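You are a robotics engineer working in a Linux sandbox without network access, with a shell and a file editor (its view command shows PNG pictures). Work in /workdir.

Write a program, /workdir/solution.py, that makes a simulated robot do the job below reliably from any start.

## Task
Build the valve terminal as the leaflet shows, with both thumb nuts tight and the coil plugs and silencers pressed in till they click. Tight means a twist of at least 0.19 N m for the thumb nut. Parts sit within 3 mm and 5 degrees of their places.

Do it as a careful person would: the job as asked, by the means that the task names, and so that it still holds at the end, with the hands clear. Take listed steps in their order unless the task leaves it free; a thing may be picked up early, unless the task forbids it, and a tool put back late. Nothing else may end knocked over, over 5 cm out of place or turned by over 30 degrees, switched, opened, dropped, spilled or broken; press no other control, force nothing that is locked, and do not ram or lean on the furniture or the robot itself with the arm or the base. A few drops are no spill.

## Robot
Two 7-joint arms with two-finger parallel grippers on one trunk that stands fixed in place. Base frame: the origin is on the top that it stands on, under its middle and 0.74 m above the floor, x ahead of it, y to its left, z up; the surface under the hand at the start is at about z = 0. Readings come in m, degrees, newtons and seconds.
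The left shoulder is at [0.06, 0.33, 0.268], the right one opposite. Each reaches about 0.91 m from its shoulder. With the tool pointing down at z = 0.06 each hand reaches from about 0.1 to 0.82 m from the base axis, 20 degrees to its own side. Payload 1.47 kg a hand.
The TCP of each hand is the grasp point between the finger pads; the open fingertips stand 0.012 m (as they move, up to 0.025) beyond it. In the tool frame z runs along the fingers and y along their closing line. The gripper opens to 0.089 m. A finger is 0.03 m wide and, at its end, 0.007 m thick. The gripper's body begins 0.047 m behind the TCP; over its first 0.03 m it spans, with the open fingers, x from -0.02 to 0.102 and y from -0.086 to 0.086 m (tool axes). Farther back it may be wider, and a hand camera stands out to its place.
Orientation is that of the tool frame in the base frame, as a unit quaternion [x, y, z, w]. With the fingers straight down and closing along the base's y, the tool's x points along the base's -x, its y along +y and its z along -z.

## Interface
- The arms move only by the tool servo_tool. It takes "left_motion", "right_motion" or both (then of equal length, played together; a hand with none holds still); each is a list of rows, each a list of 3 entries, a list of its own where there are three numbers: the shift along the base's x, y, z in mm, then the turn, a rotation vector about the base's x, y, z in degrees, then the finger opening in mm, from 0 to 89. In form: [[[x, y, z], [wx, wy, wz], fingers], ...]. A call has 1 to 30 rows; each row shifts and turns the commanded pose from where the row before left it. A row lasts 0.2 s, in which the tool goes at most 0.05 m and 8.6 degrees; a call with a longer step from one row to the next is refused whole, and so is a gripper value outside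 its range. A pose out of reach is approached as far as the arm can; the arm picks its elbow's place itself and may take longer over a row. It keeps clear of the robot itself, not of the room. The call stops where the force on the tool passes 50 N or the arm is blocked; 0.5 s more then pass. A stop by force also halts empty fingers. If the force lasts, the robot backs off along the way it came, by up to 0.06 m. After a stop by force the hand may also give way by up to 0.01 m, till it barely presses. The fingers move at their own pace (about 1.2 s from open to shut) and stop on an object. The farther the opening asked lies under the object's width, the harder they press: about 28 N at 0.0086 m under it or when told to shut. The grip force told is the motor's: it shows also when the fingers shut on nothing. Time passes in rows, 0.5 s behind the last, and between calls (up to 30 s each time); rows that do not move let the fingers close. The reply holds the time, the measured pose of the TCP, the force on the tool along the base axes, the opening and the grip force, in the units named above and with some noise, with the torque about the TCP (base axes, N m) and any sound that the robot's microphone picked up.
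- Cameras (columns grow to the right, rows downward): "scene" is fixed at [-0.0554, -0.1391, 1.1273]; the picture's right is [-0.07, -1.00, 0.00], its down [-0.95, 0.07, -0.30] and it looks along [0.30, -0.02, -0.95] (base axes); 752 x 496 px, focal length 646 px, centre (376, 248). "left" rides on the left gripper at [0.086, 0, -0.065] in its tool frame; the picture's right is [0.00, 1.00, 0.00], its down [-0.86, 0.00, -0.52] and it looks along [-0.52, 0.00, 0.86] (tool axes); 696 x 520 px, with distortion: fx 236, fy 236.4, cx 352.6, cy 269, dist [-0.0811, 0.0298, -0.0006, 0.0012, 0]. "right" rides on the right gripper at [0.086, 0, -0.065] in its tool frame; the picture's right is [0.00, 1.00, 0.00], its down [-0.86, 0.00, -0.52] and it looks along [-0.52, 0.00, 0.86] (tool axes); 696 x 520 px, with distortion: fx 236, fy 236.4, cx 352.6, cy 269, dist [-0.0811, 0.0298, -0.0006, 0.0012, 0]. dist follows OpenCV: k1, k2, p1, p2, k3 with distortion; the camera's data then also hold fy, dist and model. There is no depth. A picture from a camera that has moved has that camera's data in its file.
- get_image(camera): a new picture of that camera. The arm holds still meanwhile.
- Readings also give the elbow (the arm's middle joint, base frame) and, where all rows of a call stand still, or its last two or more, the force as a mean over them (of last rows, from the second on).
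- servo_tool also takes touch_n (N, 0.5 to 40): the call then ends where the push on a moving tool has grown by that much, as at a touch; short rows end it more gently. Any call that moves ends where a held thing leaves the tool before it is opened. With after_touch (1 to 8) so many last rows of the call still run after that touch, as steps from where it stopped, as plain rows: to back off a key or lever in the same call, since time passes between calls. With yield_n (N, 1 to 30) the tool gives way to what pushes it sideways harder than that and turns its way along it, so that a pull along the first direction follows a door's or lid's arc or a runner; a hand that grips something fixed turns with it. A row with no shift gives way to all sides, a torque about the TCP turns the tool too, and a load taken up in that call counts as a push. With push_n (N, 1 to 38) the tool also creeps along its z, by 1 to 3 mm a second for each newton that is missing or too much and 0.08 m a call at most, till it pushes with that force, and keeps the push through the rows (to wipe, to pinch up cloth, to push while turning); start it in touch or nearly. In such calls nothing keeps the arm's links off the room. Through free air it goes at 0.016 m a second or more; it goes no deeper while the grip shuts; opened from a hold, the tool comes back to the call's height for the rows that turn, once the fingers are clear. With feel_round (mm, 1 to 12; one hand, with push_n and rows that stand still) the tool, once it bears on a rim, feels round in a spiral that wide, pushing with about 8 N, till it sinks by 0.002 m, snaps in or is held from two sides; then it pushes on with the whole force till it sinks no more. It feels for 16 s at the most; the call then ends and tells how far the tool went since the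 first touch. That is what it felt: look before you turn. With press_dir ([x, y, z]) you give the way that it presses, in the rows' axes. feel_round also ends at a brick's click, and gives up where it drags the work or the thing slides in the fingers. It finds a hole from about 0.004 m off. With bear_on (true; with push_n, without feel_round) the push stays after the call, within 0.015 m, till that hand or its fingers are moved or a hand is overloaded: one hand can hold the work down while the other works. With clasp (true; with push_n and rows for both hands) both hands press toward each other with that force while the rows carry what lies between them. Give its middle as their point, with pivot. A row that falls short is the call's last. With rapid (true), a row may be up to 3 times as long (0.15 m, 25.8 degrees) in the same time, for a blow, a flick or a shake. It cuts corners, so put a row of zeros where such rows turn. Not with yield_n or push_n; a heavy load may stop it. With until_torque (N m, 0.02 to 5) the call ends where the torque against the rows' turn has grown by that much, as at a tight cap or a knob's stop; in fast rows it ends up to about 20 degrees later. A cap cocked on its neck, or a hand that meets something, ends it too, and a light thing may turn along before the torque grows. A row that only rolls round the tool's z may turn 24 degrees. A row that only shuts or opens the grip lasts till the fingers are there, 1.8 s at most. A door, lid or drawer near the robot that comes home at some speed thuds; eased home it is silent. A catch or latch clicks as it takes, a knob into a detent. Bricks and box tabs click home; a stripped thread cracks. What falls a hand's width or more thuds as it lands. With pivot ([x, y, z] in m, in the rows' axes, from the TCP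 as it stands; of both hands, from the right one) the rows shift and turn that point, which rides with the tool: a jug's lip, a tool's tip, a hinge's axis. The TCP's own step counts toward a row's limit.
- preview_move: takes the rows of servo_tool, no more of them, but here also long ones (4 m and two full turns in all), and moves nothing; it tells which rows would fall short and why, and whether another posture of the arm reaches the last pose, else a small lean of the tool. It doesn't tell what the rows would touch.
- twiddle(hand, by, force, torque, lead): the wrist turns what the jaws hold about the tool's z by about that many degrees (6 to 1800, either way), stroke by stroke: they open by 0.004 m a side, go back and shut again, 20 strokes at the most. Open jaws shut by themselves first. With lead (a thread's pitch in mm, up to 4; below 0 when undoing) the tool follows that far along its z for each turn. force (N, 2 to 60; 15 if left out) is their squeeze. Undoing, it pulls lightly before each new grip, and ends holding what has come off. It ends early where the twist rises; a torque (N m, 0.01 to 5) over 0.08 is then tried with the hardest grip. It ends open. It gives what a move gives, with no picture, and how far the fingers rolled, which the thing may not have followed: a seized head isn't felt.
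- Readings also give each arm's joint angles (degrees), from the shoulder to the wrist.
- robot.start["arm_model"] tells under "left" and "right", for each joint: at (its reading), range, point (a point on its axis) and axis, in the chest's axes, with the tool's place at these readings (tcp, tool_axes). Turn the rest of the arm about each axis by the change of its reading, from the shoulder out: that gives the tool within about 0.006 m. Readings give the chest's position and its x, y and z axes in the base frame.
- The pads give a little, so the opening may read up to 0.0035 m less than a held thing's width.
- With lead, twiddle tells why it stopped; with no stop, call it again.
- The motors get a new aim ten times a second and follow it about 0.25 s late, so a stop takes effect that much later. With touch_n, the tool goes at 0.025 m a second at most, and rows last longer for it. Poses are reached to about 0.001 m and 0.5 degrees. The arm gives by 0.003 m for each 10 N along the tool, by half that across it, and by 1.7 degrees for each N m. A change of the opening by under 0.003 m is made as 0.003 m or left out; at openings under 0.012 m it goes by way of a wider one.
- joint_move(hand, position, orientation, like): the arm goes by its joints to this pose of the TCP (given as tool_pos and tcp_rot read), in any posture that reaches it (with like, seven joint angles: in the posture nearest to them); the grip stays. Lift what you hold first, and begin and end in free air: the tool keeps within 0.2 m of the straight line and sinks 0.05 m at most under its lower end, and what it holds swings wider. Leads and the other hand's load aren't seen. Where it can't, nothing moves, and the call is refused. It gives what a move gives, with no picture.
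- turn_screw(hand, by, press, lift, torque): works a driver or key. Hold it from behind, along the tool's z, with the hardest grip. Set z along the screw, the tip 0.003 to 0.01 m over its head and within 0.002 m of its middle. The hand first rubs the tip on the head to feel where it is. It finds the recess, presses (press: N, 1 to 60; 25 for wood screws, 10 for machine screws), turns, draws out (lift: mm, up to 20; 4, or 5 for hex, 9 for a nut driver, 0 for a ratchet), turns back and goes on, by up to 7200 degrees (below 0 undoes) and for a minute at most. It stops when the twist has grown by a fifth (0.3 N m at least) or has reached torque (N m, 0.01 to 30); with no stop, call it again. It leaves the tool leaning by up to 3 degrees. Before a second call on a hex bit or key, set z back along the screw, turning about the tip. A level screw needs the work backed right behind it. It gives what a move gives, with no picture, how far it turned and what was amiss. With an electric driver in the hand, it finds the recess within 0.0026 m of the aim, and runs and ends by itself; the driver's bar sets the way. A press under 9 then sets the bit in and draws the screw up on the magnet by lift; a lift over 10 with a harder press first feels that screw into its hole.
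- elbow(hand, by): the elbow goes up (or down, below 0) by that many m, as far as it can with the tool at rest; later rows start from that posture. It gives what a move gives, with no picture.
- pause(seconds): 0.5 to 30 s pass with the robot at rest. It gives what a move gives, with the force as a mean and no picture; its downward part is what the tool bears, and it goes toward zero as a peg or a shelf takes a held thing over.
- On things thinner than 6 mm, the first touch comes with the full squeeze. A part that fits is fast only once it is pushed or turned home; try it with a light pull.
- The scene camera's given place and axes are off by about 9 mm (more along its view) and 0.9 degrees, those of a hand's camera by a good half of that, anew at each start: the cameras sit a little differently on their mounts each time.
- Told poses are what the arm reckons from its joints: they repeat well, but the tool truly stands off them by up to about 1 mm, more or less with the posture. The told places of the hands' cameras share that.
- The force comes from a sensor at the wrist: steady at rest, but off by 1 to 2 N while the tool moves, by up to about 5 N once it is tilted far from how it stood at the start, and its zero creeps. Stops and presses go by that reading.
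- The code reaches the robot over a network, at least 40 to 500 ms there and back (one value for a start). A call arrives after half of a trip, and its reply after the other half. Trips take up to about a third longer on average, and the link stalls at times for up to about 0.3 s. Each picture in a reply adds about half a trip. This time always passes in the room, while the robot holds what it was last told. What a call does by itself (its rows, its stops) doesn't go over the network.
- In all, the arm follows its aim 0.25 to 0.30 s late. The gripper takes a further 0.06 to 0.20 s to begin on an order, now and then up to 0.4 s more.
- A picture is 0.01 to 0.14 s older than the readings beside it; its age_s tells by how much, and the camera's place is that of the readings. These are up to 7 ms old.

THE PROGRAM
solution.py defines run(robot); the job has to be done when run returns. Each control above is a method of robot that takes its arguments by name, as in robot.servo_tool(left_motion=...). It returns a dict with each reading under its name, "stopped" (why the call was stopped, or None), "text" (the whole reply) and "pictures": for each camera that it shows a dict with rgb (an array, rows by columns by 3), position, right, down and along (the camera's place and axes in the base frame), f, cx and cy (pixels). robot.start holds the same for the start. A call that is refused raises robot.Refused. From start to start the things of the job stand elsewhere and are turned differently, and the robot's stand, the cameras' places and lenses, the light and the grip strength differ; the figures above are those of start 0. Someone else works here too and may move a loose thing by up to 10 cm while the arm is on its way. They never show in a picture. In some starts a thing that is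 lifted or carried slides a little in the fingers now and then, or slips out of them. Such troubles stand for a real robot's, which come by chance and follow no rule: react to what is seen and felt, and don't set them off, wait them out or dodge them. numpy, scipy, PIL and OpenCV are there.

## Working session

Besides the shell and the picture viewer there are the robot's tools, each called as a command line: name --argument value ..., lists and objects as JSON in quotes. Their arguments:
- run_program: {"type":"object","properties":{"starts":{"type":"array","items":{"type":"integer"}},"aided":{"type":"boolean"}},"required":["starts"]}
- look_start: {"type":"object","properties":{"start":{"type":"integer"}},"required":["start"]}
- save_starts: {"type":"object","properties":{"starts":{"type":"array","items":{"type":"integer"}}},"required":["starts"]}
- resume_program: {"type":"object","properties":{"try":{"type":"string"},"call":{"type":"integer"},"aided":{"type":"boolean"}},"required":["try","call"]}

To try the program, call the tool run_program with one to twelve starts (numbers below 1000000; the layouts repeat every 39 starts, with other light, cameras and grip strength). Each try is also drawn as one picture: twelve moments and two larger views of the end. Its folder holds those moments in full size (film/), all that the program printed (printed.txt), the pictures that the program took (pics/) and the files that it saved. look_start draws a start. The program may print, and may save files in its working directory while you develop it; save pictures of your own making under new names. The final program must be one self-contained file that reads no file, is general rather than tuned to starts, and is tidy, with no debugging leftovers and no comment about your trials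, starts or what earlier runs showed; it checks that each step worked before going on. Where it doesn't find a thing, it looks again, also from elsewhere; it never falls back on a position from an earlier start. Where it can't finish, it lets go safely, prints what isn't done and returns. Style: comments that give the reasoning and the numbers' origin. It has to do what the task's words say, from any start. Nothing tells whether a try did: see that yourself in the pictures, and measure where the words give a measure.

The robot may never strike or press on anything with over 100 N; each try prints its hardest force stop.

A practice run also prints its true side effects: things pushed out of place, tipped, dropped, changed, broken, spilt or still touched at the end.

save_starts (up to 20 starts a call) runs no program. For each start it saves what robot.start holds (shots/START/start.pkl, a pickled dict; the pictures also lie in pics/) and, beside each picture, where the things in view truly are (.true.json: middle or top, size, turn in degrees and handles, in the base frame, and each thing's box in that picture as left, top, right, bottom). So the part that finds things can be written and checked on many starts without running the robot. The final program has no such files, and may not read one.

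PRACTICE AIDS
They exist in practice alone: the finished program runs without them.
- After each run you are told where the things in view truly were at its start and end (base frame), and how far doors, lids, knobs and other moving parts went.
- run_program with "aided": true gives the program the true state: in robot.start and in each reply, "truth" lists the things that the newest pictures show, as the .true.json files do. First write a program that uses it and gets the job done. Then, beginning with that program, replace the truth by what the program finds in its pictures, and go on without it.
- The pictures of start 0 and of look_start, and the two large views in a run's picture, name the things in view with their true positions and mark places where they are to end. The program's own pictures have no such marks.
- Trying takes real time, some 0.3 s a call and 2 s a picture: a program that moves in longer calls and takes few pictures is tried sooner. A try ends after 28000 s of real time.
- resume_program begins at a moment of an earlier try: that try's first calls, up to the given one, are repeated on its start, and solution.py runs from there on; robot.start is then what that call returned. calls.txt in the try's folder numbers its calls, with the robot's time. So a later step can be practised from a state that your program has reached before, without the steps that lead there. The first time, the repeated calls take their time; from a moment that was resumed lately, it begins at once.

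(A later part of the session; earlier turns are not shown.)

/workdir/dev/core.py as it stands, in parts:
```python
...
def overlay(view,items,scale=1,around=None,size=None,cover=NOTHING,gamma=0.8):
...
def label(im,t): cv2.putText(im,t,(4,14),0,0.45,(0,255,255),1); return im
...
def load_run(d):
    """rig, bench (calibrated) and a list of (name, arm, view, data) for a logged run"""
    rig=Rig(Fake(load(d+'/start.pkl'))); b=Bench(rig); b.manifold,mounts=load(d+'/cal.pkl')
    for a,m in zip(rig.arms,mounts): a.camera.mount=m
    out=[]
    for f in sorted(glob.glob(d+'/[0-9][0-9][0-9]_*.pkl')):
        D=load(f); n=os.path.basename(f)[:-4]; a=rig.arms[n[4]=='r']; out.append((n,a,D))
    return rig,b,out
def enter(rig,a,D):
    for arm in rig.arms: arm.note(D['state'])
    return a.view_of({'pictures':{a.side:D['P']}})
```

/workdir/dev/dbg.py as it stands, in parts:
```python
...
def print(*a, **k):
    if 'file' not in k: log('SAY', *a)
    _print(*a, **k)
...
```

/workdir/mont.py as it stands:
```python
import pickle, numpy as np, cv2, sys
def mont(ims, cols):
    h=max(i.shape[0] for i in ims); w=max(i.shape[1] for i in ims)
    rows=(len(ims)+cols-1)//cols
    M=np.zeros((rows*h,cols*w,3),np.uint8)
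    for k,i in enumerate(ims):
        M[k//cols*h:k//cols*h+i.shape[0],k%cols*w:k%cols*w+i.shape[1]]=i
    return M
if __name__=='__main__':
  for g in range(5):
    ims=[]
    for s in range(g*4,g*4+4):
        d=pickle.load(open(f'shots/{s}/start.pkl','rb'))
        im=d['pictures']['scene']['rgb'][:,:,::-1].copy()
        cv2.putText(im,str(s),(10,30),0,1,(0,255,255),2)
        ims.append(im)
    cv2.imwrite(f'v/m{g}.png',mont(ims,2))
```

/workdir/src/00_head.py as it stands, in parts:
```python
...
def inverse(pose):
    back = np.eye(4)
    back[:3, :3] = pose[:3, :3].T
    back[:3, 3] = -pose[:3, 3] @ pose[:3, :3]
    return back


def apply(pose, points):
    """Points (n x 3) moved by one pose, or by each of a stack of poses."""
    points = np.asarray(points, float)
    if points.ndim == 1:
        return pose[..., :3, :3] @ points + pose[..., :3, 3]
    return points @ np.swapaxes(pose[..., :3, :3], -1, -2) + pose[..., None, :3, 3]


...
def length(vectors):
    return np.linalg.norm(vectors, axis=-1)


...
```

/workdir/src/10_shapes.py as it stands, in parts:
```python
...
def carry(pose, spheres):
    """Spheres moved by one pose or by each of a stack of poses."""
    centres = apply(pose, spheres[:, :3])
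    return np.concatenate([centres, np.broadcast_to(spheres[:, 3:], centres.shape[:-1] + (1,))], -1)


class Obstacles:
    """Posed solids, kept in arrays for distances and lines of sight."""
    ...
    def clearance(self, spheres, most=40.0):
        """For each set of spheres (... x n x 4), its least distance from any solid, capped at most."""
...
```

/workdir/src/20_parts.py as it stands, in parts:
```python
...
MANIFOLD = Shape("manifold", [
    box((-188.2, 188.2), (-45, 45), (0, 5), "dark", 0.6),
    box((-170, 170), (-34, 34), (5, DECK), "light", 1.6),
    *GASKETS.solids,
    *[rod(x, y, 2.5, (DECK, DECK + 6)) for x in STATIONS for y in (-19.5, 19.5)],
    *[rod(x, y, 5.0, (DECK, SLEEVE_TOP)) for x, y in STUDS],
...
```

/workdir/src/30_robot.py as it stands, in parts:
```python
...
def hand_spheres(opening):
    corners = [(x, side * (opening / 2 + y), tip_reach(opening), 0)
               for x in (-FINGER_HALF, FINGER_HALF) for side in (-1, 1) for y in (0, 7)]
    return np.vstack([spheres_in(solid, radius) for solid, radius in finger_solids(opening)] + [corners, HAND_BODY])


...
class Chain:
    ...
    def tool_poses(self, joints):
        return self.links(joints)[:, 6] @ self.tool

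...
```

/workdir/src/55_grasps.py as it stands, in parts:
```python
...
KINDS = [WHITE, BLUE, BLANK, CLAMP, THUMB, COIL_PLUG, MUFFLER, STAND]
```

```bash
cd /workdir && cat > dev/t47.py <<'EOF'
from core import *
KK={k.name:k for k in KINDS}
ims=[]
for c in sys.argv[2:]:
    s,pic=c.split(':')[:2]
    rig,b,out=load_run(f'runs/{s}')
    i=[k for k,o in enumerate(out) if o[0].startswith(pic)][0]; n,a,D=out[i]; v=enter(rig,a,D)
    things=out[min(i+1,len(out)-1)][2]['things']
    ims.append(label(overlay(v,[(KK[t[0]].shape,t[1]) for t in things],float(sys.argv[1])),c))
    print(c,[(u['name'],(1000*np.array(u['centre'])).round().tolist(),u['yaw'],u['tilt']) for u in D['truth'] or [] if length(1000*np.array(u['centre'])-v.tool[:3,3])<140])
cv2.imwrite('v/out.png',mont(ims,2))
EOF
python dev/t47.py 1 025_start18:025 025_start18:026 025_start0:077 025_start0:079; for f in runs/025_*/log.txt; do grep -E "twidd.*torque|DONE.*tight" $f | sed -e "s/.*rose to the torque.*rolled': \([0-9]*\).*/T\1/" -e "s/.*rolled': \([0-9]*\).*/x\1/" -e 's/DONE.*/|/' | tr '\n' ' '; echo; done
```

```text
025_start18:025 [('solenoid valve', [300.0, 242.0, 60.0], -90.0, 0), ('solenoid valve', [371.0, 316.0, 30.0], -7.0, 0), ('solenoid valve', [300.0, 206.0, 60.0], -90.0, 0)]
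025_start18:026 [('solenoid valve', [300.0, 242.0, 60.0], -90.0, 0), ('solenoid valve', [371.0, 316.0, 30.0], -7.0, 0), ('solenoid valve', [300.0, 206.0, 60.0], -90.0, 0)]
025_start0:077 []
025_start0:079 []

T231 T221 T384 T0 | T1 | T11 | 
T199 T1 | T143 T17 | T2 | 

T21 | T60 T1 | T203 T0 | 

T227 T1 | T219 T1 | T288 T263 T353 T173 T412 T1 | 
T351 T1 | T138 T1 | T193 T1 | 
x185 T58 T194 T21 | T0 | T22 | 
T65 T1 | T17 | T1 | 
T394 T1 | T150 T1 | T1 | 
T103 T1 | T433 T22 | T39 | 
```

View /workdir/v/out.png

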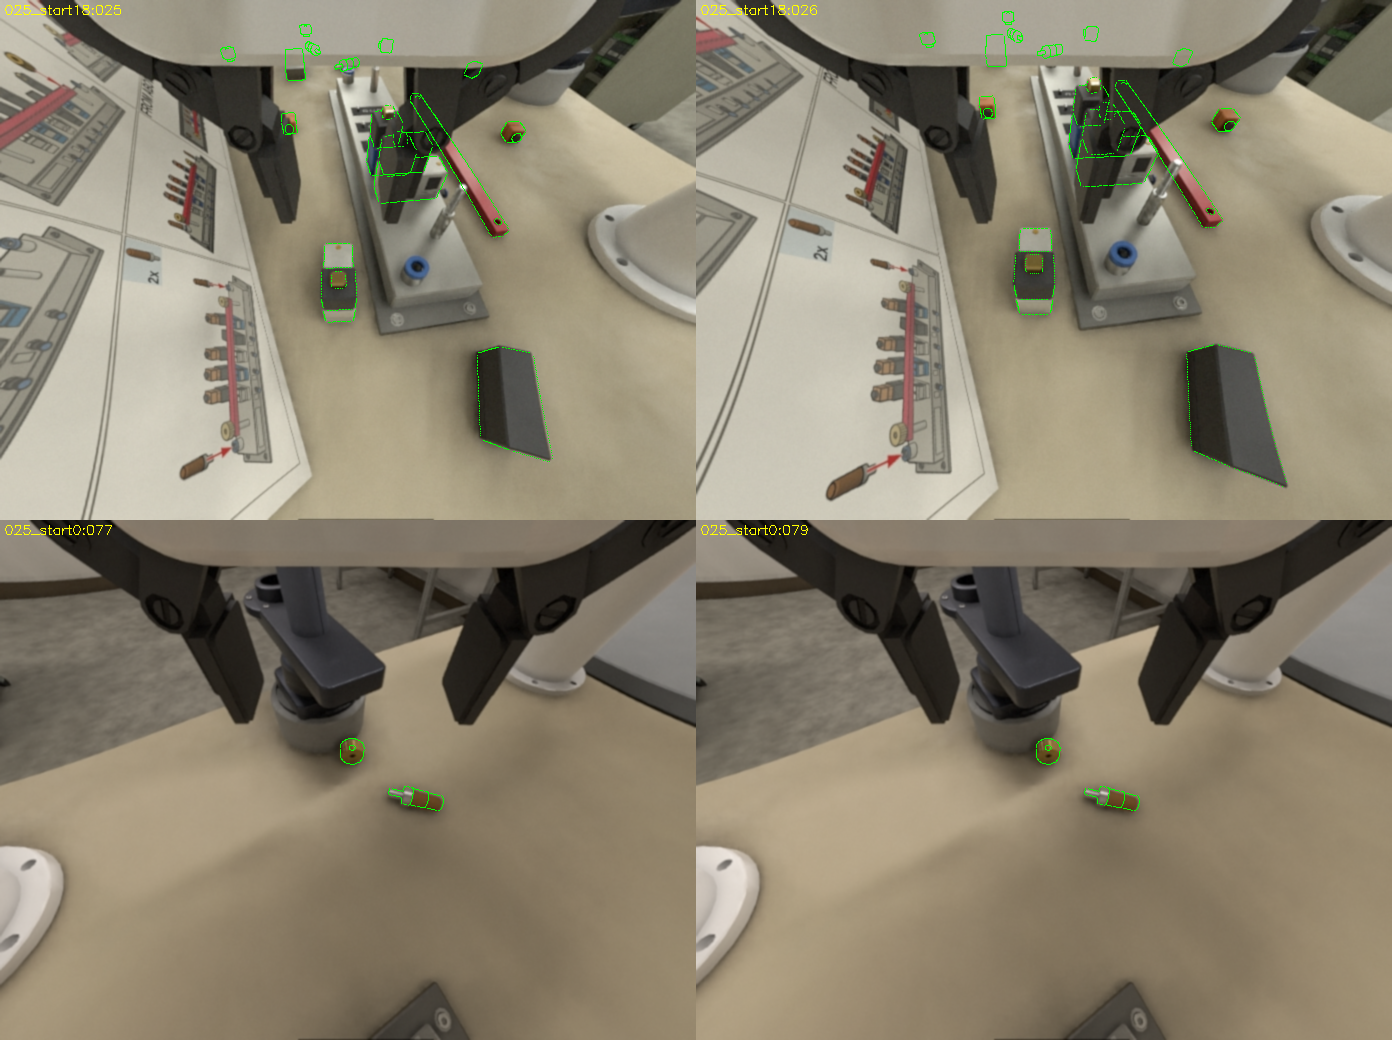

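```bash
cd /workdir && grep -E "^  #(156|166|17[0-9]) " runs/025_start18/log.txt | cut -c1-170; cat > dev/t48.py <<'EOF'
from core import *
KK={k.name:k for k in KINDS}
rig,b,out=load_run('runs/025_start18'); D=[o for o in out if o[0].startswith('026')][0][2]; a=rig.arms[1]
t=a.chain.tool_poses(np.array([[63,63,3,50,-2,67,-19.]]))[0]; t[:3,3]=369.5,304.8,45
print(t.round(2))
posed=[(b.manifold,s) for s in MANIFOLD.solids]+[(x[1],s) for x in D['things'] for s in KK[x[0]].shape.solids if length(x[1][:3,3]-(370,316,0))>10]
sp=carry(t,hand_spheres(42.5)); r=[]
for P,s in posed:
    c=Obstacles([(P,s)]).clearance(sp[:,None],100); r.append((c.min(),apply(P,s.centre).round(),s.half,hand_spheres(42.5)[c.argmin()].round(), apply(inverse(t),apply(P,s.centre+s.half*Z)).round()))
for x in sorted(r,key=lambda x:x[0])[:5]: print(*x)
EOF
python dev/t48.py
```

```text
  #156 354s servo r {'touch_n': 8} [369.5 304.8  46. ] F [-0.1  0.4  1. ] w 42.5 T [-0.12  0.05  0.01] q [ 63  63   3  50  -2  67 -19] dR  stopped in row 6 (right hand): 
  #166 375s servo r {'touch_n': 8} [368.2 306.5  46.2] F [0.1 0.8 0.4] w 42.5 T [-0.17  0.07  0.01] q [ 80  69 -39  48  38  73 154] dR  stopped in row 6 (right hand): the
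  #170 383s joint r  [459.8 200.1 216.9] F [-0.3  1.1  0.2] w 42.5 T [-0.16 -0.03  0.01] q [ 65  46 -29  55  27  84 136] dR    dq 0.9
  #171 384s joint r  [491.9  74.7 325.8] F [-0.1  1.   0.1] w 42.5 T [-0.16 -0.01  0.02] q [ 53  28 -20  65  19  92 117] dR    dq 0.8
  #172 387s joint r  [ 583.8 -219.9  365.2] F [0.3 0.9 0.3] w 42.5 T [-0.13  0.06  0.01] q [ 19  15 -14  76  14  92  87] dR    dq 0.3
  #173 389s joint r  [ 504.8 -481.9  391.7] F [0.3 0.8 0.3] w 42.5 T [-0.13  0.07  0.  ] q [-11   1 -13  89   9  92  58] dR    dq 3.0
  #174 391s joint r  [ 324.4 -635.2  405. ] F [0.  0.7 0.1] w 42.5 T [-0.09  0.01 -0.01] q [-45 -12  -6 100   4  92  30] dR    dq 1.7
  #175 394s joint r  [ 119.  -663.2  404. ] F [0.1 0.5 0.1] w 42.5 T [-0.07  0.04 -0.01] q [-77 -25  -2 112  -1  93   1] dR    dq 2.9
  #176 395s servo l  [118.5 662.4 403.9] F [-0.1  0.1 -0.1] w 42.5 T [-0.01 -0.02 -0.01] q [-77 -25  -2 112  -1  93   1] dR    
  #177 398s joint l  [280.9 610.1 305. ] F [-0.1  0.2 -0.1] w 42.5 T [-0.02 -0.03 -0.01] q [-48 -24  -3 128  -1  76 -30] dR    dq 1.4
  #178 399s joint l  [378.9 467.7 205.6] F [-0.1 -0.4 -0.1] w 42.5 T [ 0.05 -0.03 -0.01] q [-22 -22  -1 143  -1  60 -60] dR    dq 0.7
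  #179 402s joint l  [369.5 305.4 116.3] F [-0.1  0.2 -0.2] w 42.5 T [-0.03 -0.02 -0.02] q [  5 -21   0 158   0  43 -91] dR    dq 0.4
[[  0.1    0.99  -0.01 369.5 ]
 [  0.99  -0.1    0.01 304.8 ]
 [  0.01  -0.01  -1.    45.  ]
 [  0.     0.     0.     1.  ]]
5 [300. 170.  18.] [170.   34.   12.5] [-12. -25.  16.   4.] [-141.  -55.   15.]
11 [318. 325.  36.] [8.  8.  6.2] [ 10. -28.   1.   6.] [ 15. -53.   3.]
11 [318. 325.  44.] [8. 8. 2.] [ 10. -28.   1.   6.] [ 15. -53.  -1.]
15 [288. 292.  70.] [ 3.  3. 11.] [ -0. -59. -40.  12.] [-21. -80. -35.]
16 [300. 170.   2.] [188.2  45.    2.5] [-12. -25.  20.   4.] [-141.  -55.   40.]
```

```bash
cd /workdir && ls dev/x*; cat dev/x2.py | head -50; cat dev/ed.py build.py; sed -n 794,795p runs/025_start2/calls.txt; grep "^  #794" runs/025_start2/log.txt
```

```text
dev/x1.py
dev/x2.py
dev/xlib.py
def _xbuild(self):
    self.lookout.begin(); self.lookout.survey(); b = self.bench
    for kind in (CLAMP, MUFFLER, MUFFLER, COIL_PLUG, COIL_PLUG, THUMB, WHITE):
        def attempt():
            done = G.setdefault('done', [])
            ts = [t for t in b.loose(kind) if all(k is not kind or length(t.middle - p) > 75 for k, p in done)]
            if not ts: return True
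            t = min(ts, key=lambda t: Obstacles(b.solids(t) + b.body).clearance(carry(t.pose, kind.spheres), 200))
            if t.sharpness < 0.7 and not t.inspected:
                t.inspected = True; self.lookout.inspect(t); return False
            d = b.plan_drag(t)
            p = t.middle
            if d:
                log('DRAG', kind.name, p.round(), 'axis', t.pose[:3, kind.shape.bounds.half.argmax()], d.arm.side, 'way', d.way.round(), 'tool z', d.access.pose[:3, 2], 'x', d.access.pose[:3, 0], 'cost %.0f' % d.access.cost)
                self.hands.drag(t, d)
                log('   truth after', truth_near(p, 90))
            else: log('NODRAG', kind.name, p.round())
            done.append((kind, p)); return True
        try: self.persist('drag', attempt)
        except Setback as e: log('GAVE UP', e)
Job.build = _xbuild
def sub(f, old, new):
    f='/workdir/src/'+f if '/' not in f else f
    s=open(f).read(); assert s.count(old)==1,(f,old[:80],s.count(old)); open(f,'w').write(s.replace(old,new))
def between(f, a, b, new):
    f='/workdir/src/'+f if '/' not in f else f
    s=open(f).read(); i=s.index(a); j=s.index(b,i+1) if b else len(s); open(f,'w').write(s[:i]+new+s[j:])
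import sys,glob
parts=[open(f).read().rstrip('\n') for f in sorted(glob.glob('/workdir/src/*.py'))]+[open(f).read().rstrip('\n') for f in sys.argv[1:]]
open('/workdir/solution.py','w').write('\n\n\n'.join(parts)+'\n')
794 1744.5 s get_image
795 1744.9 s get_image
  #794 1741s servo r {'push_n': 8, 'feel_round': 3} [293.6  -1.4 113.5] F [  2.6 -12.1  11.2] w 18.1 T [-0.36 -0.36 -0.25] q [ 60  -3  13 150 -76  47 -48] dR [-1.7 -3.   1.5]  {'the right tool went since the first touch': [-0.0013, 0.0005, -0.0034]} 
```

```bash
cd /workdir; wc -l src/*.py; cat src/00_head.py src/10_shapes.py src/20_parts.py
```

```text
    90 src/00_head.py
   200 src/10_shapes.py
    59 src/20_parts.py
   138 src/30_robot.py
   146 src/40_vision.py
   116 src/45_evidence.py
   243 src/50_motion.py
    99 src/55_grasps.py
   191 src/60_plans.py
    83 src/65_manifold.py
    59 src/68_reading.py
   199 src/70_lookout.py
   177 src/80_handling.py
   285 src/90_job.py
  2085 total
"""Builds the valve terminal of the leaflet with two arms and their hand cameras.

Lengths are millimetres, angles degrees, forces newtons; a pose is a 4 x 4 matrix.
"""
import contextlib
import copy
import functools
import itertools
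from collections import Counter, namedtuple

import cv2
import numpy as np
from scipy.optimize import least_squares
from scipy.spatial.transform import Rotation

X, Y, Z = np.eye(3)


class Setback(Exception):
    """A step did not work out; the caller may look again and try anew."""


# ---------------------------------------------------------------- poses

def shift(x=0.0, y=0.0, z=0.0):
    pose = np.eye(4)
    pose[:3, 3] = x, y, z
    return pose


def turn(vector):
    """The rotation about a vector by as many degrees as it is long."""
    pose = np.eye(4)
    pose[:3, :3] = cv2.Rodrigues(np.radians(np.asarray(vector, float)))[0]
    return pose


def frame(x, y, z, origin):
    """The pose with these axes, made exactly square."""
    u, _, v = np.linalg.svd(np.column_stack([x, y, z]))
    pose = shift(*origin)
    pose[:3, :3] = u @ v
    return pose


def inverse(pose):
    back = np.eye(4)
    back[:3, :3] = pose[:3, :3].T
    back[:3, 3] = -pose[:3, 3] @ pose[:3, :3]
    return back


def apply(pose, points):
    """Points (n x 3) moved by one pose, or by each of a stack of poses."""
    points = np.asarray(points, float)
    if points.ndim == 1:
        return pose[..., :3, :3] @ points + pose[..., :3, 3]
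    return points @ np.swapaxes(pose[..., :3, :3], -1, -2) + pose[..., None, :3, 3]


def difference(start, end):
    """The shift and the rotation vector, in base axes, from one pose to another."""
    spin = Rotation.from_matrix(end[..., :3, :3] @ np.swapaxes(start[..., :3, :3], -1, -2))
    return np.concatenate([end[..., :3, 3] - start[..., :3, 3], spin.as_rotvec(degrees=True)], -1)


def moved(pose, step):
    """The pose after a step as difference() gives it."""
    result = turn(step[3:]) @ pose
    result[:3, 3] = pose[:3, 3] + step[:3]
    return result


def raised(pose, height):
    return shift(z=height) @ pose


def length(vectors):
    return np.linalg.norm(vectors, axis=-1)


def unit(vectors):
    return vectors / np.maximum(length(vectors), 1e-9)[..., None]


def heading(pose):
    """The angle of a pose's x axis about the vertical."""
    return np.degrees(np.arctan2(pose[1, 0], pose[0, 0]))


# ---------------------------------------------------------------- colours and shapes

# Each material as the hand cameras show it, measured against the table so that light and camera drop out.
# Shade and glare change how bright and how saturated it looks, but not its hue. The columns are:
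# hue, its scatter; log brightness and saturation in deep shade, and in glare; the saturation's scatter.
PALETTE = {"table": (39, 0.013, -0.60, 0.18, 0.22, 0.12, 0.020), "light": (39, 0.020, -0.80, 0.14, 0.50, -0.01, 0.035),
           "dark": (40, 0.025, -1.40, 0.13, 0.00, 0.00, 0.050), "black": (30, 0.040, -1.80, 0.14, -0.70, 0.00, 0.065),
           "brass": (42, 0.040, -1.00, 0.62, 0.50, 0.34, 0.120), "brown": (29, 0.020, -1.00, 0.68, -0.35, 0.48, 0.075),
           "orange": (23, 0.022, -1.20, 0.86, -0.05, 0.70, 0.130), "red": (-3, 0.060, -1.40, 1.10, -0.05, 0.85, 0.270),
           "blue": (-140, 0.040, -1.30, 0.60, -0.10, 0.65, 0.230), "glint": (55, 0.050, 0.25, 0.20, 0.70, 0.05, 0.150)}

# A box, or an upright rod, with rounded edges. Without a colour it only hides things and is in the way.
Solid = namedtuple("Solid", "is_rod centre half colour rounding")


def box(xs, ys, zs, colour=None, rounding=0.0):
    low, high = np.sort([xs, ys, zs]).T.astype(float)
    return Solid(False, (low + high) / 2, (high - low) / 2, colour, rounding)


def rod(x, y, radius, zs, colour=None, rounding=0.0):
    return box((x - radius, x + radius), (y - radius, y + radius), zs, colour, rounding)._replace(is_rod=True)


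def spheres_in(solid, radius):
    """Spheres (x, y, z, r) of at most this radius that fill a solid."""
    radius = min(radius, solid.half.min())
    reach = solid.half - radius
    lines = [np.linspace(-a, a, int(np.ceil(2 * a / (1.4 * radius) - 1e-6)) + 1) for a in reach]
    centres = np.array(list(itertools.product(*lines)))
    if solid.is_rod:
        centres[:, :2] *= np.minimum(1, reach[0] / np.maximum(length(centres[:, :2]), 1e-9))[:, None]
    return np.column_stack([centres + solid.centre, np.full(len(centres), radius)])


def carry(pose, spheres):
    """Spheres moved by one pose or by each of a stack of poses."""
    centres = apply(pose, spheres[:, :3])
    return np.concatenate([centres, np.broadcast_to(spheres[:, 3:], centres.shape[:-1] + (1,))], -1)


class Obstacles:
    """Posed solids, kept in arrays for distances and lines of sight."""

    def __init__(self, posed):
        posed = list(posed)
        self.into = np.array([inverse(pose @ shift(*s.centre)) for pose, s in posed]).reshape(-1, 4, 4)
        self.centre = np.array([apply(pose, s.centre) for pose, s in posed]).reshape(-1, 3)
        self.half = np.array([s.half for _, s in posed]).reshape(-1, 3)
        self.is_rod = np.array([s.is_rod for _, s in posed], bool)
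        self.extent = np.einsum("mji,mj->mi", np.abs(self.into[:, :3, :3]), self.half)

    def clearance(self, spheres, most=40.0):
        """For each set of spheres (... x n x 4), its least distance from any solid, capped at most."""
        flat = spheres.reshape(-1, 4)
        least = np.full(len(flat), most)
        low, high = flat[:, :3] - flat[:, 3:] - most, flat[:, :3] + flat[:, 3:] + most
        near = ((self.centre + self.extent > low.min(0)) & (self.centre - self.extent < high.max(0))).all(1)
        for k in np.flatnonzero(near):
            rows = np.flatnonzero(((high > self.centre[k] - self.extent[k])
                                   & (low < self.centre[k] + self.extent[k])).all(1))
            local = np.abs(apply(self.into[k], flat[rows, :3]))
            if self.is_rod[k]:
                local = np.column_stack([length(local[:, :2]), local[:, 2]])
            beyond = local - self.half[k, 3 - local.shape[1]:]
            distance = length(np.maximum(beyond, 0)) + np.minimum(beyond.max(1), 0) - flat[rows, 3]
            least[rows] = np.minimum(least[rows], distance)
        return least.reshape(spheres.shape[:-1]).min(-1)

    def cast(self, eye, rays, grown=0.0, owners=-1):
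        """How far each ray from the eye goes till it meets a solid (taken larger by grown) other than its owner, and which."""
        depth, struck = np.full(len(rays), np.inf), np.full(len(rays), -1)
        to_centre, radius = self.centre - eye, length(self.half + abs(grown))
        least = np.sqrt(np.maximum((to_centre ** 2).sum(1) - radius ** 2, 0)) - 1e9 * (length(to_centre) < radius)
        near = to_centre @ rays.T > least[:, None]
        for k in np.flatnonzero(near.any(1) & (self.half + grown > 0).all(1)):
            rows = np.flatnonzero(near[k] & (owners != k))
            start, half = apply(self.into[k], eye), self.half[k] + grown
            way = self.into[k, :3, :3] @ rays[rows].T + 1e-12
            first, second = (-half - start)[:, None] / way, (half - start)[:, None] / way
            enter, leave = np.minimum(first, second).max(0), np.maximum(first, second).min(0)
            if self.is_rod[k]:
                square = (way[:2] ** 2).sum(0)
                middle = -(start[:2] @ way[:2]) / square
                root = np.sqrt(np.maximum(middle ** 2 - (start[:2] @ start[:2] - half[0] ** 2) / square, 0))
                enter, leave = np.maximum(enter, middle - root), np.minimum(leave, middle + root)
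            nearer = (enter < leave) & (leave > 0) & (enter < depth[rows])
            depth[rows[nearer]], struck[rows[nearer]] = enter[nearer], k
        return depth, struck

    def hide(self, eye, points, grown=0.0, owners=-1):
        """Which points lie behind a solid, seen from the eye."""
        return self.cast(eye, unit(points - eye), grown, owners)[0] < length(points - eye) - 0.3


def steps_along(half, spacing):
    """Even steps from -half to half, none at the very ends."""
    count = max(1, round(2 * half / spacing)) if half > 0 else 0
    return (np.arange(count) + 0.5) * 2 * half / max(count, 1) - half


def lattice(count):
    """Points spread evenly, and in no rows, over the square from -1 to 1."""
    order = np.arange(max(1, round(count))) + 0.5
    return 2 * np.column_stack([order / len(order), order * 0.618034 % 1]) - 1


def spoke(angle):
    return np.array([np.cos(angle), np.sin(angle), 0.0])


def edge_samples(solid, spacing):
    """Rows of a point on an edge and the normals of the two faces that meet there."""
    centre, half = solid.centre, solid.half
    clear = half - solid.rounding - 0.8  # the blur rounds off corners
    if solid.is_rod:  # its side counts as many narrow faces, so that two of their edges outline it
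        radius, facet = half[0], np.pi / 24
        rims = [np.r_[centre + radius * spoke(a) + end * half[2] * Z, spoke(a), end * Z]
                for end in (-1, 1) for a in steps_along(np.pi, spacing / radius)]
        return rims + [np.r_[centre + radius * spoke(a) + t * Z, spoke(a - facet), spoke(a + facet)]
                       for a in steps_along(np.pi, 2 * facet) for t in steps_along(clear[2], spacing)]
    return [np.r_[centre + half * (first * a + second * b) + t * c, first * a, second * b]
            for a, b, c in ((X, Y, Z), (Y, Z, X), (Z, X, Y)) for first, second in itertools.product((-1, 1), repeat=2)
            for t in steps_along(clear @ c, spacing)]


def face_samples(solid, patch):
    """Rows of a point on a face and the face's normal times the area, about one patch, that the point stands for."""
    centre, half = solid.centre, solid.half
    if solid.is_rod:
        radius, side, end = half[0], 4 * np.pi * half[0] * half[2], np.pi * half[0] ** 2
        round_it, on_it = lattice(side / patch), lattice(end / patch)
        rows = [np.r_[centre + radius * spoke(np.pi * v) + u * half[2] * Z, spoke(np.pi * v) * side / len(round_it)]
                for u, v in round_it]
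        return rows + [np.r_[centre + radius * np.sqrt((u + 1) / 2) * spoke(np.pi * v) + way * half[2] * Z,
                             way * Z * end / len(on_it)] for way in (-1, 1) for u, v in on_it]
    rows = []
    for a, b, c in ((X, Y, Z), (Y, Z, X), (Z, X, Y)):
        area = 4 * (half @ a) * (half @ b)
        points = lattice(area / patch)
        rows += [np.r_[centre + half * (u * a + v * b + way * c), way * c * area / len(points)]
                 for way in (-1, 1) for u, v in points]
    return rows


BEARINGS = np.array([np.sqrt(1 - u * u) * spoke(np.pi * v) + u * Z for u, v in lattice(120)])  # all round a sphere


class Shape:
    """A rigid thing made of solids, with points along its edges and over its faces for matching pictures."""

    def __init__(self, name, solids, spacing=1.0):
        self.name, self.solids = name, solids
        low = np.min([s.centre - s.half for s in solids], 0)
        high = np.max([s.centre + s.half for s in solids], 0)
        self.bounds = box(*zip(low, high))
        self.middle = self.bounds.centre
        self.own = Obstacles((np.eye(4), s) for s in solids)
        painted = [(index, solid) for index, solid in enumerate(solids) if solid.colour]

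        edges = np.array([np.append(row, index) for index, solid in painted for row in edge_samples(solid, spacing)])
        self.edge_points, self.edge_sides = edges[:, :3], edges[:, 3:9].reshape(-1, 2, 3)
        self.edge_solid = edges[:, 9].astype(int)
        is_corner = (self.edge_sides[:, 0] * self.edge_sides[:, 1]).sum(1) < 0.5
        self.edge_rounding = np.array([solid.rounding for solid in solids])[self.edge_solid] * is_corner

        patch = sum(8 * solid.half @ np.roll(solid.half, 1) for _, solid in painted) / 450  # about that many points in all
        faces = [(row, list(PALETTE).index(solid.colour)) for _, solid in painted for row in face_samples(solid, patch)]
        rows, self.face_colours = map(np.array, zip(*faces))
        self.face_points, self.face_areas = rows[:, :3], rows[:, 3:]

    def around(self, point, radius):
        """The same shape with only its edges near a point, which becomes its middle."""
        near, keep = copy.copy(self), length(self.edge_points - point) < radius
        for name in ("edge_points", "edge_sides", "edge_solid", "edge_rounding"):
            setattr(near, name, getattr(self, name)[keep])
        near.middle = point
        return near

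    def _unhidden(self):
        lifted = self.face_points + 0.2 * unit(self.face_areas)
        return np.array([~self.own.hide(self.middle + 2000 * way, lifted) | (self.face_areas @ way < 0) for way in BEARINGS])

    def facing(self, eyes):
        """For some eyes in the shape's frame: each face point's area times the eye's height over its face; 0 if hidden."""
        over = eyes @ self.face_areas.T - (self.face_points * self.face_areas).sum(1)
        return over.clip(0) * self._unhidden[((eyes - self.middle) @ BEARINGS.T).argmax(1)]

    def outline(self, eye):
        """The visible outline of each solid from an eye in the shape's frame: points, outward ways, solids."""
        facing = (self.edge_sides @ eye - np.einsum("nsi,ni->ns", self.edge_sides, self.edge_points)) > 0
        rows = np.flatnonzero(facing[:, 0] != facing[:, 1])
        points, sides = self.edge_points[rows], self.edge_sides[rows]
        outward = unit(np.cross(np.cross(sides[:, 0], sides[:, 1]), points - eye))
        outward *= np.sign((outward * sides.sum(1)).sum(1))[:, None]
        points = points + self.edge_rounding[rows, None] * (outward - sides.sum(1))
        seen = ~np.any([self.own.hide(eye, points + aside * outward - unit(points - eye), -0.05, self.edge_solid[rows])
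                        for aside in (-0.3, 0.7)], 0)
        return points[seen], outward[seen], self.edge_solid[rows][seen], np.cross(sides[:, 0], sides[:, 1])[seen]
# ---------------------------------------------------------------- the kit, as measured in close pictures

# The manifold's frame: origin on the table under its middle, x from station 1 to 5, y to the back.
DECK = 30.0
STATIONS = [-72.0, -36.0, 0.0, 36.0, 72.0]
STUDS = [(-121.8, -11.9), (121.8, -11.9)]
PORTS = [(-155.0, 18.0), (155.0, 18.0)]
SLEEVE_TOP, STUD_TOP, PORT_TOP = 59.0, 81.0, 46.4

GASKETS = Shape("gaskets", [box((x - 10.3, x + 10.3), (-26.3, 26.3), (DECK, DECK + 0.15), "black") for x in STATIONS], spacing=2.0)
MANIFOLD = Shape("manifold", [
    box((-188.2, 188.2), (-45, 45), (0, 5), "dark", 0.6),
    box((-170, 170), (-34, 34), (5, DECK), "light", 1.6),
    *GASKETS.solids,
    *[rod(x, y, 2.5, (DECK, DECK + 6)) for x in STATIONS for y in (-19.5, 19.5)],
    *[rod(x, y, 5.0, (DECK, SLEEVE_TOP)) for x, y in STUDS],
    *[rod(x, y, 3.0, (SLEEVE_TOP, STUD_TOP)) for x, y in STUDS],
    *[rod(x, y, 8.0, (DECK, PORT_TOP - 4)) for x, y in PORTS],
    *[rod(x, y, 8.0, (PORT_TOP - 4, PORT_TOP), "blue", 0.5) for x, y in PORTS],
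    *[box((x - 1, x + 11), (-53, -33), (10, 24)) for x in STATIONS]], spacing=2.0)

# Each part's frame stands as the part does when fitted, with the origin under its middle.
COIL_Y, COIL_TOP, SPIGOT_TOP = 16.0, 52.0, 59.2


def valve(name, colour):
    return Shape(name, [
        box((-10.9, 10.9), (-26.8, 26.8), (0, 30), colour, 0.8),
        box((-10.7, 10.7), (COIL_Y - 10.7, COIL_Y + 10.7), (30, COIL_TOP), "black", 1.5),
        box((-4.3, 4.3), (COIL_Y - 4.3, COIL_Y + 4.3), (COIL_TOP, SPIGOT_TOP), "brass", 1.0)])


WHITE_VALVE, BLUE_VALVE = valve("white valve", "light"), valve("blue valve", "blue")
BLOCK = Shape("blanking block", [box((-10.9, 10.9), (-26.8, 26.8), (0, 30), "black", 0.8)])
BAR = Shape("clamp bar", [box((-132.8, 132.8), (-6.9, 6.9), (0, 10), "red", 0.5),
                          *[rod(x, 0, 3.6, (10, 10.1), "red") for x, _ in STUDS]], spacing=1.5)
NUT = Shape("thumb nut", [rod(0, 0, 12.3, (5.2, 17), "brass", 0.5), rod(0, 0, 7, (0, 5.2), "brass"),
                          rod(0, 0, 3, (17, 17.1), "black"), rod(0, 0, 3, (-0.1, 0), "black")])
PLUG = Shape("coil plug", [box((-8.85, 8.85), (-8.85, 8.85), (0, 21.9), "orange", 0.6), rod(0, 0, 5.2, (21.9, 27), "black", 0.8)])
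STEM = 13.7
SILENCER = Shape("silencer", [rod(0, 0, 2.9, (0, STEM), "light", 0.8), rod(0, 0, 8.4, (STEM, 20.4), "light", 0.3),
                              rod(0, 0, 7.7, (20.4, 35), "brown", 0.3), rod(0, 0, 7.2, (35, 49.5), "brown", 1.5)])
HOLDER = Shape("silencer holder", [box((-45, 45), (-16, 16), (0, 18), "dark", 0.5)], spacing=1.5)
SKYLINE = box((-83, 83), (-27, 27), (0, 109))  # the room on the manifold that the valves with their plugs come to take


def leaflet(pose, grown=0.0):
    """The leaflet, which stands like a tent with a floor, as posed solids."""
    sheet = box((-210 - grown, 210 + grown), (-grown, 1 + 3 * grown), (0, 282 + grown))
    floor = box((-210 - grown, 210 + grown), (-99.5, 99.5), (0, 1))
    return [(pose, floor)] + [(pose @ turn(side * Z) @ shift(y=-99.5) @ turn(-20 * X), sheet) for side in (0, 180)]


# The work place round the manifold: the table's top, the wall behind it, and the side tables with what stands on them.
TABLE = box((-615, 615), (-380, 415), (-30, 0), "table")
SURROUNDINGS = [box((-1500, 1500), (415, 700), (0, 1500)),
                box((-1500, -650), (-600, 415), (0, 300)), box((650, 1500), (-600, 415), (0, 300))]
# The leaflet stands like a tent about 260 behind the manifold, turned by up to 15 degrees; till it is found, this is kept free.
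LEAFLET_ZONE = [(shift(y=100) @ turn(-20 * X), box((-370, 370), (0, 40), (0, 285))), (np.eye(4), box((-370, 370), (200, 415), (0, 268)))]
```

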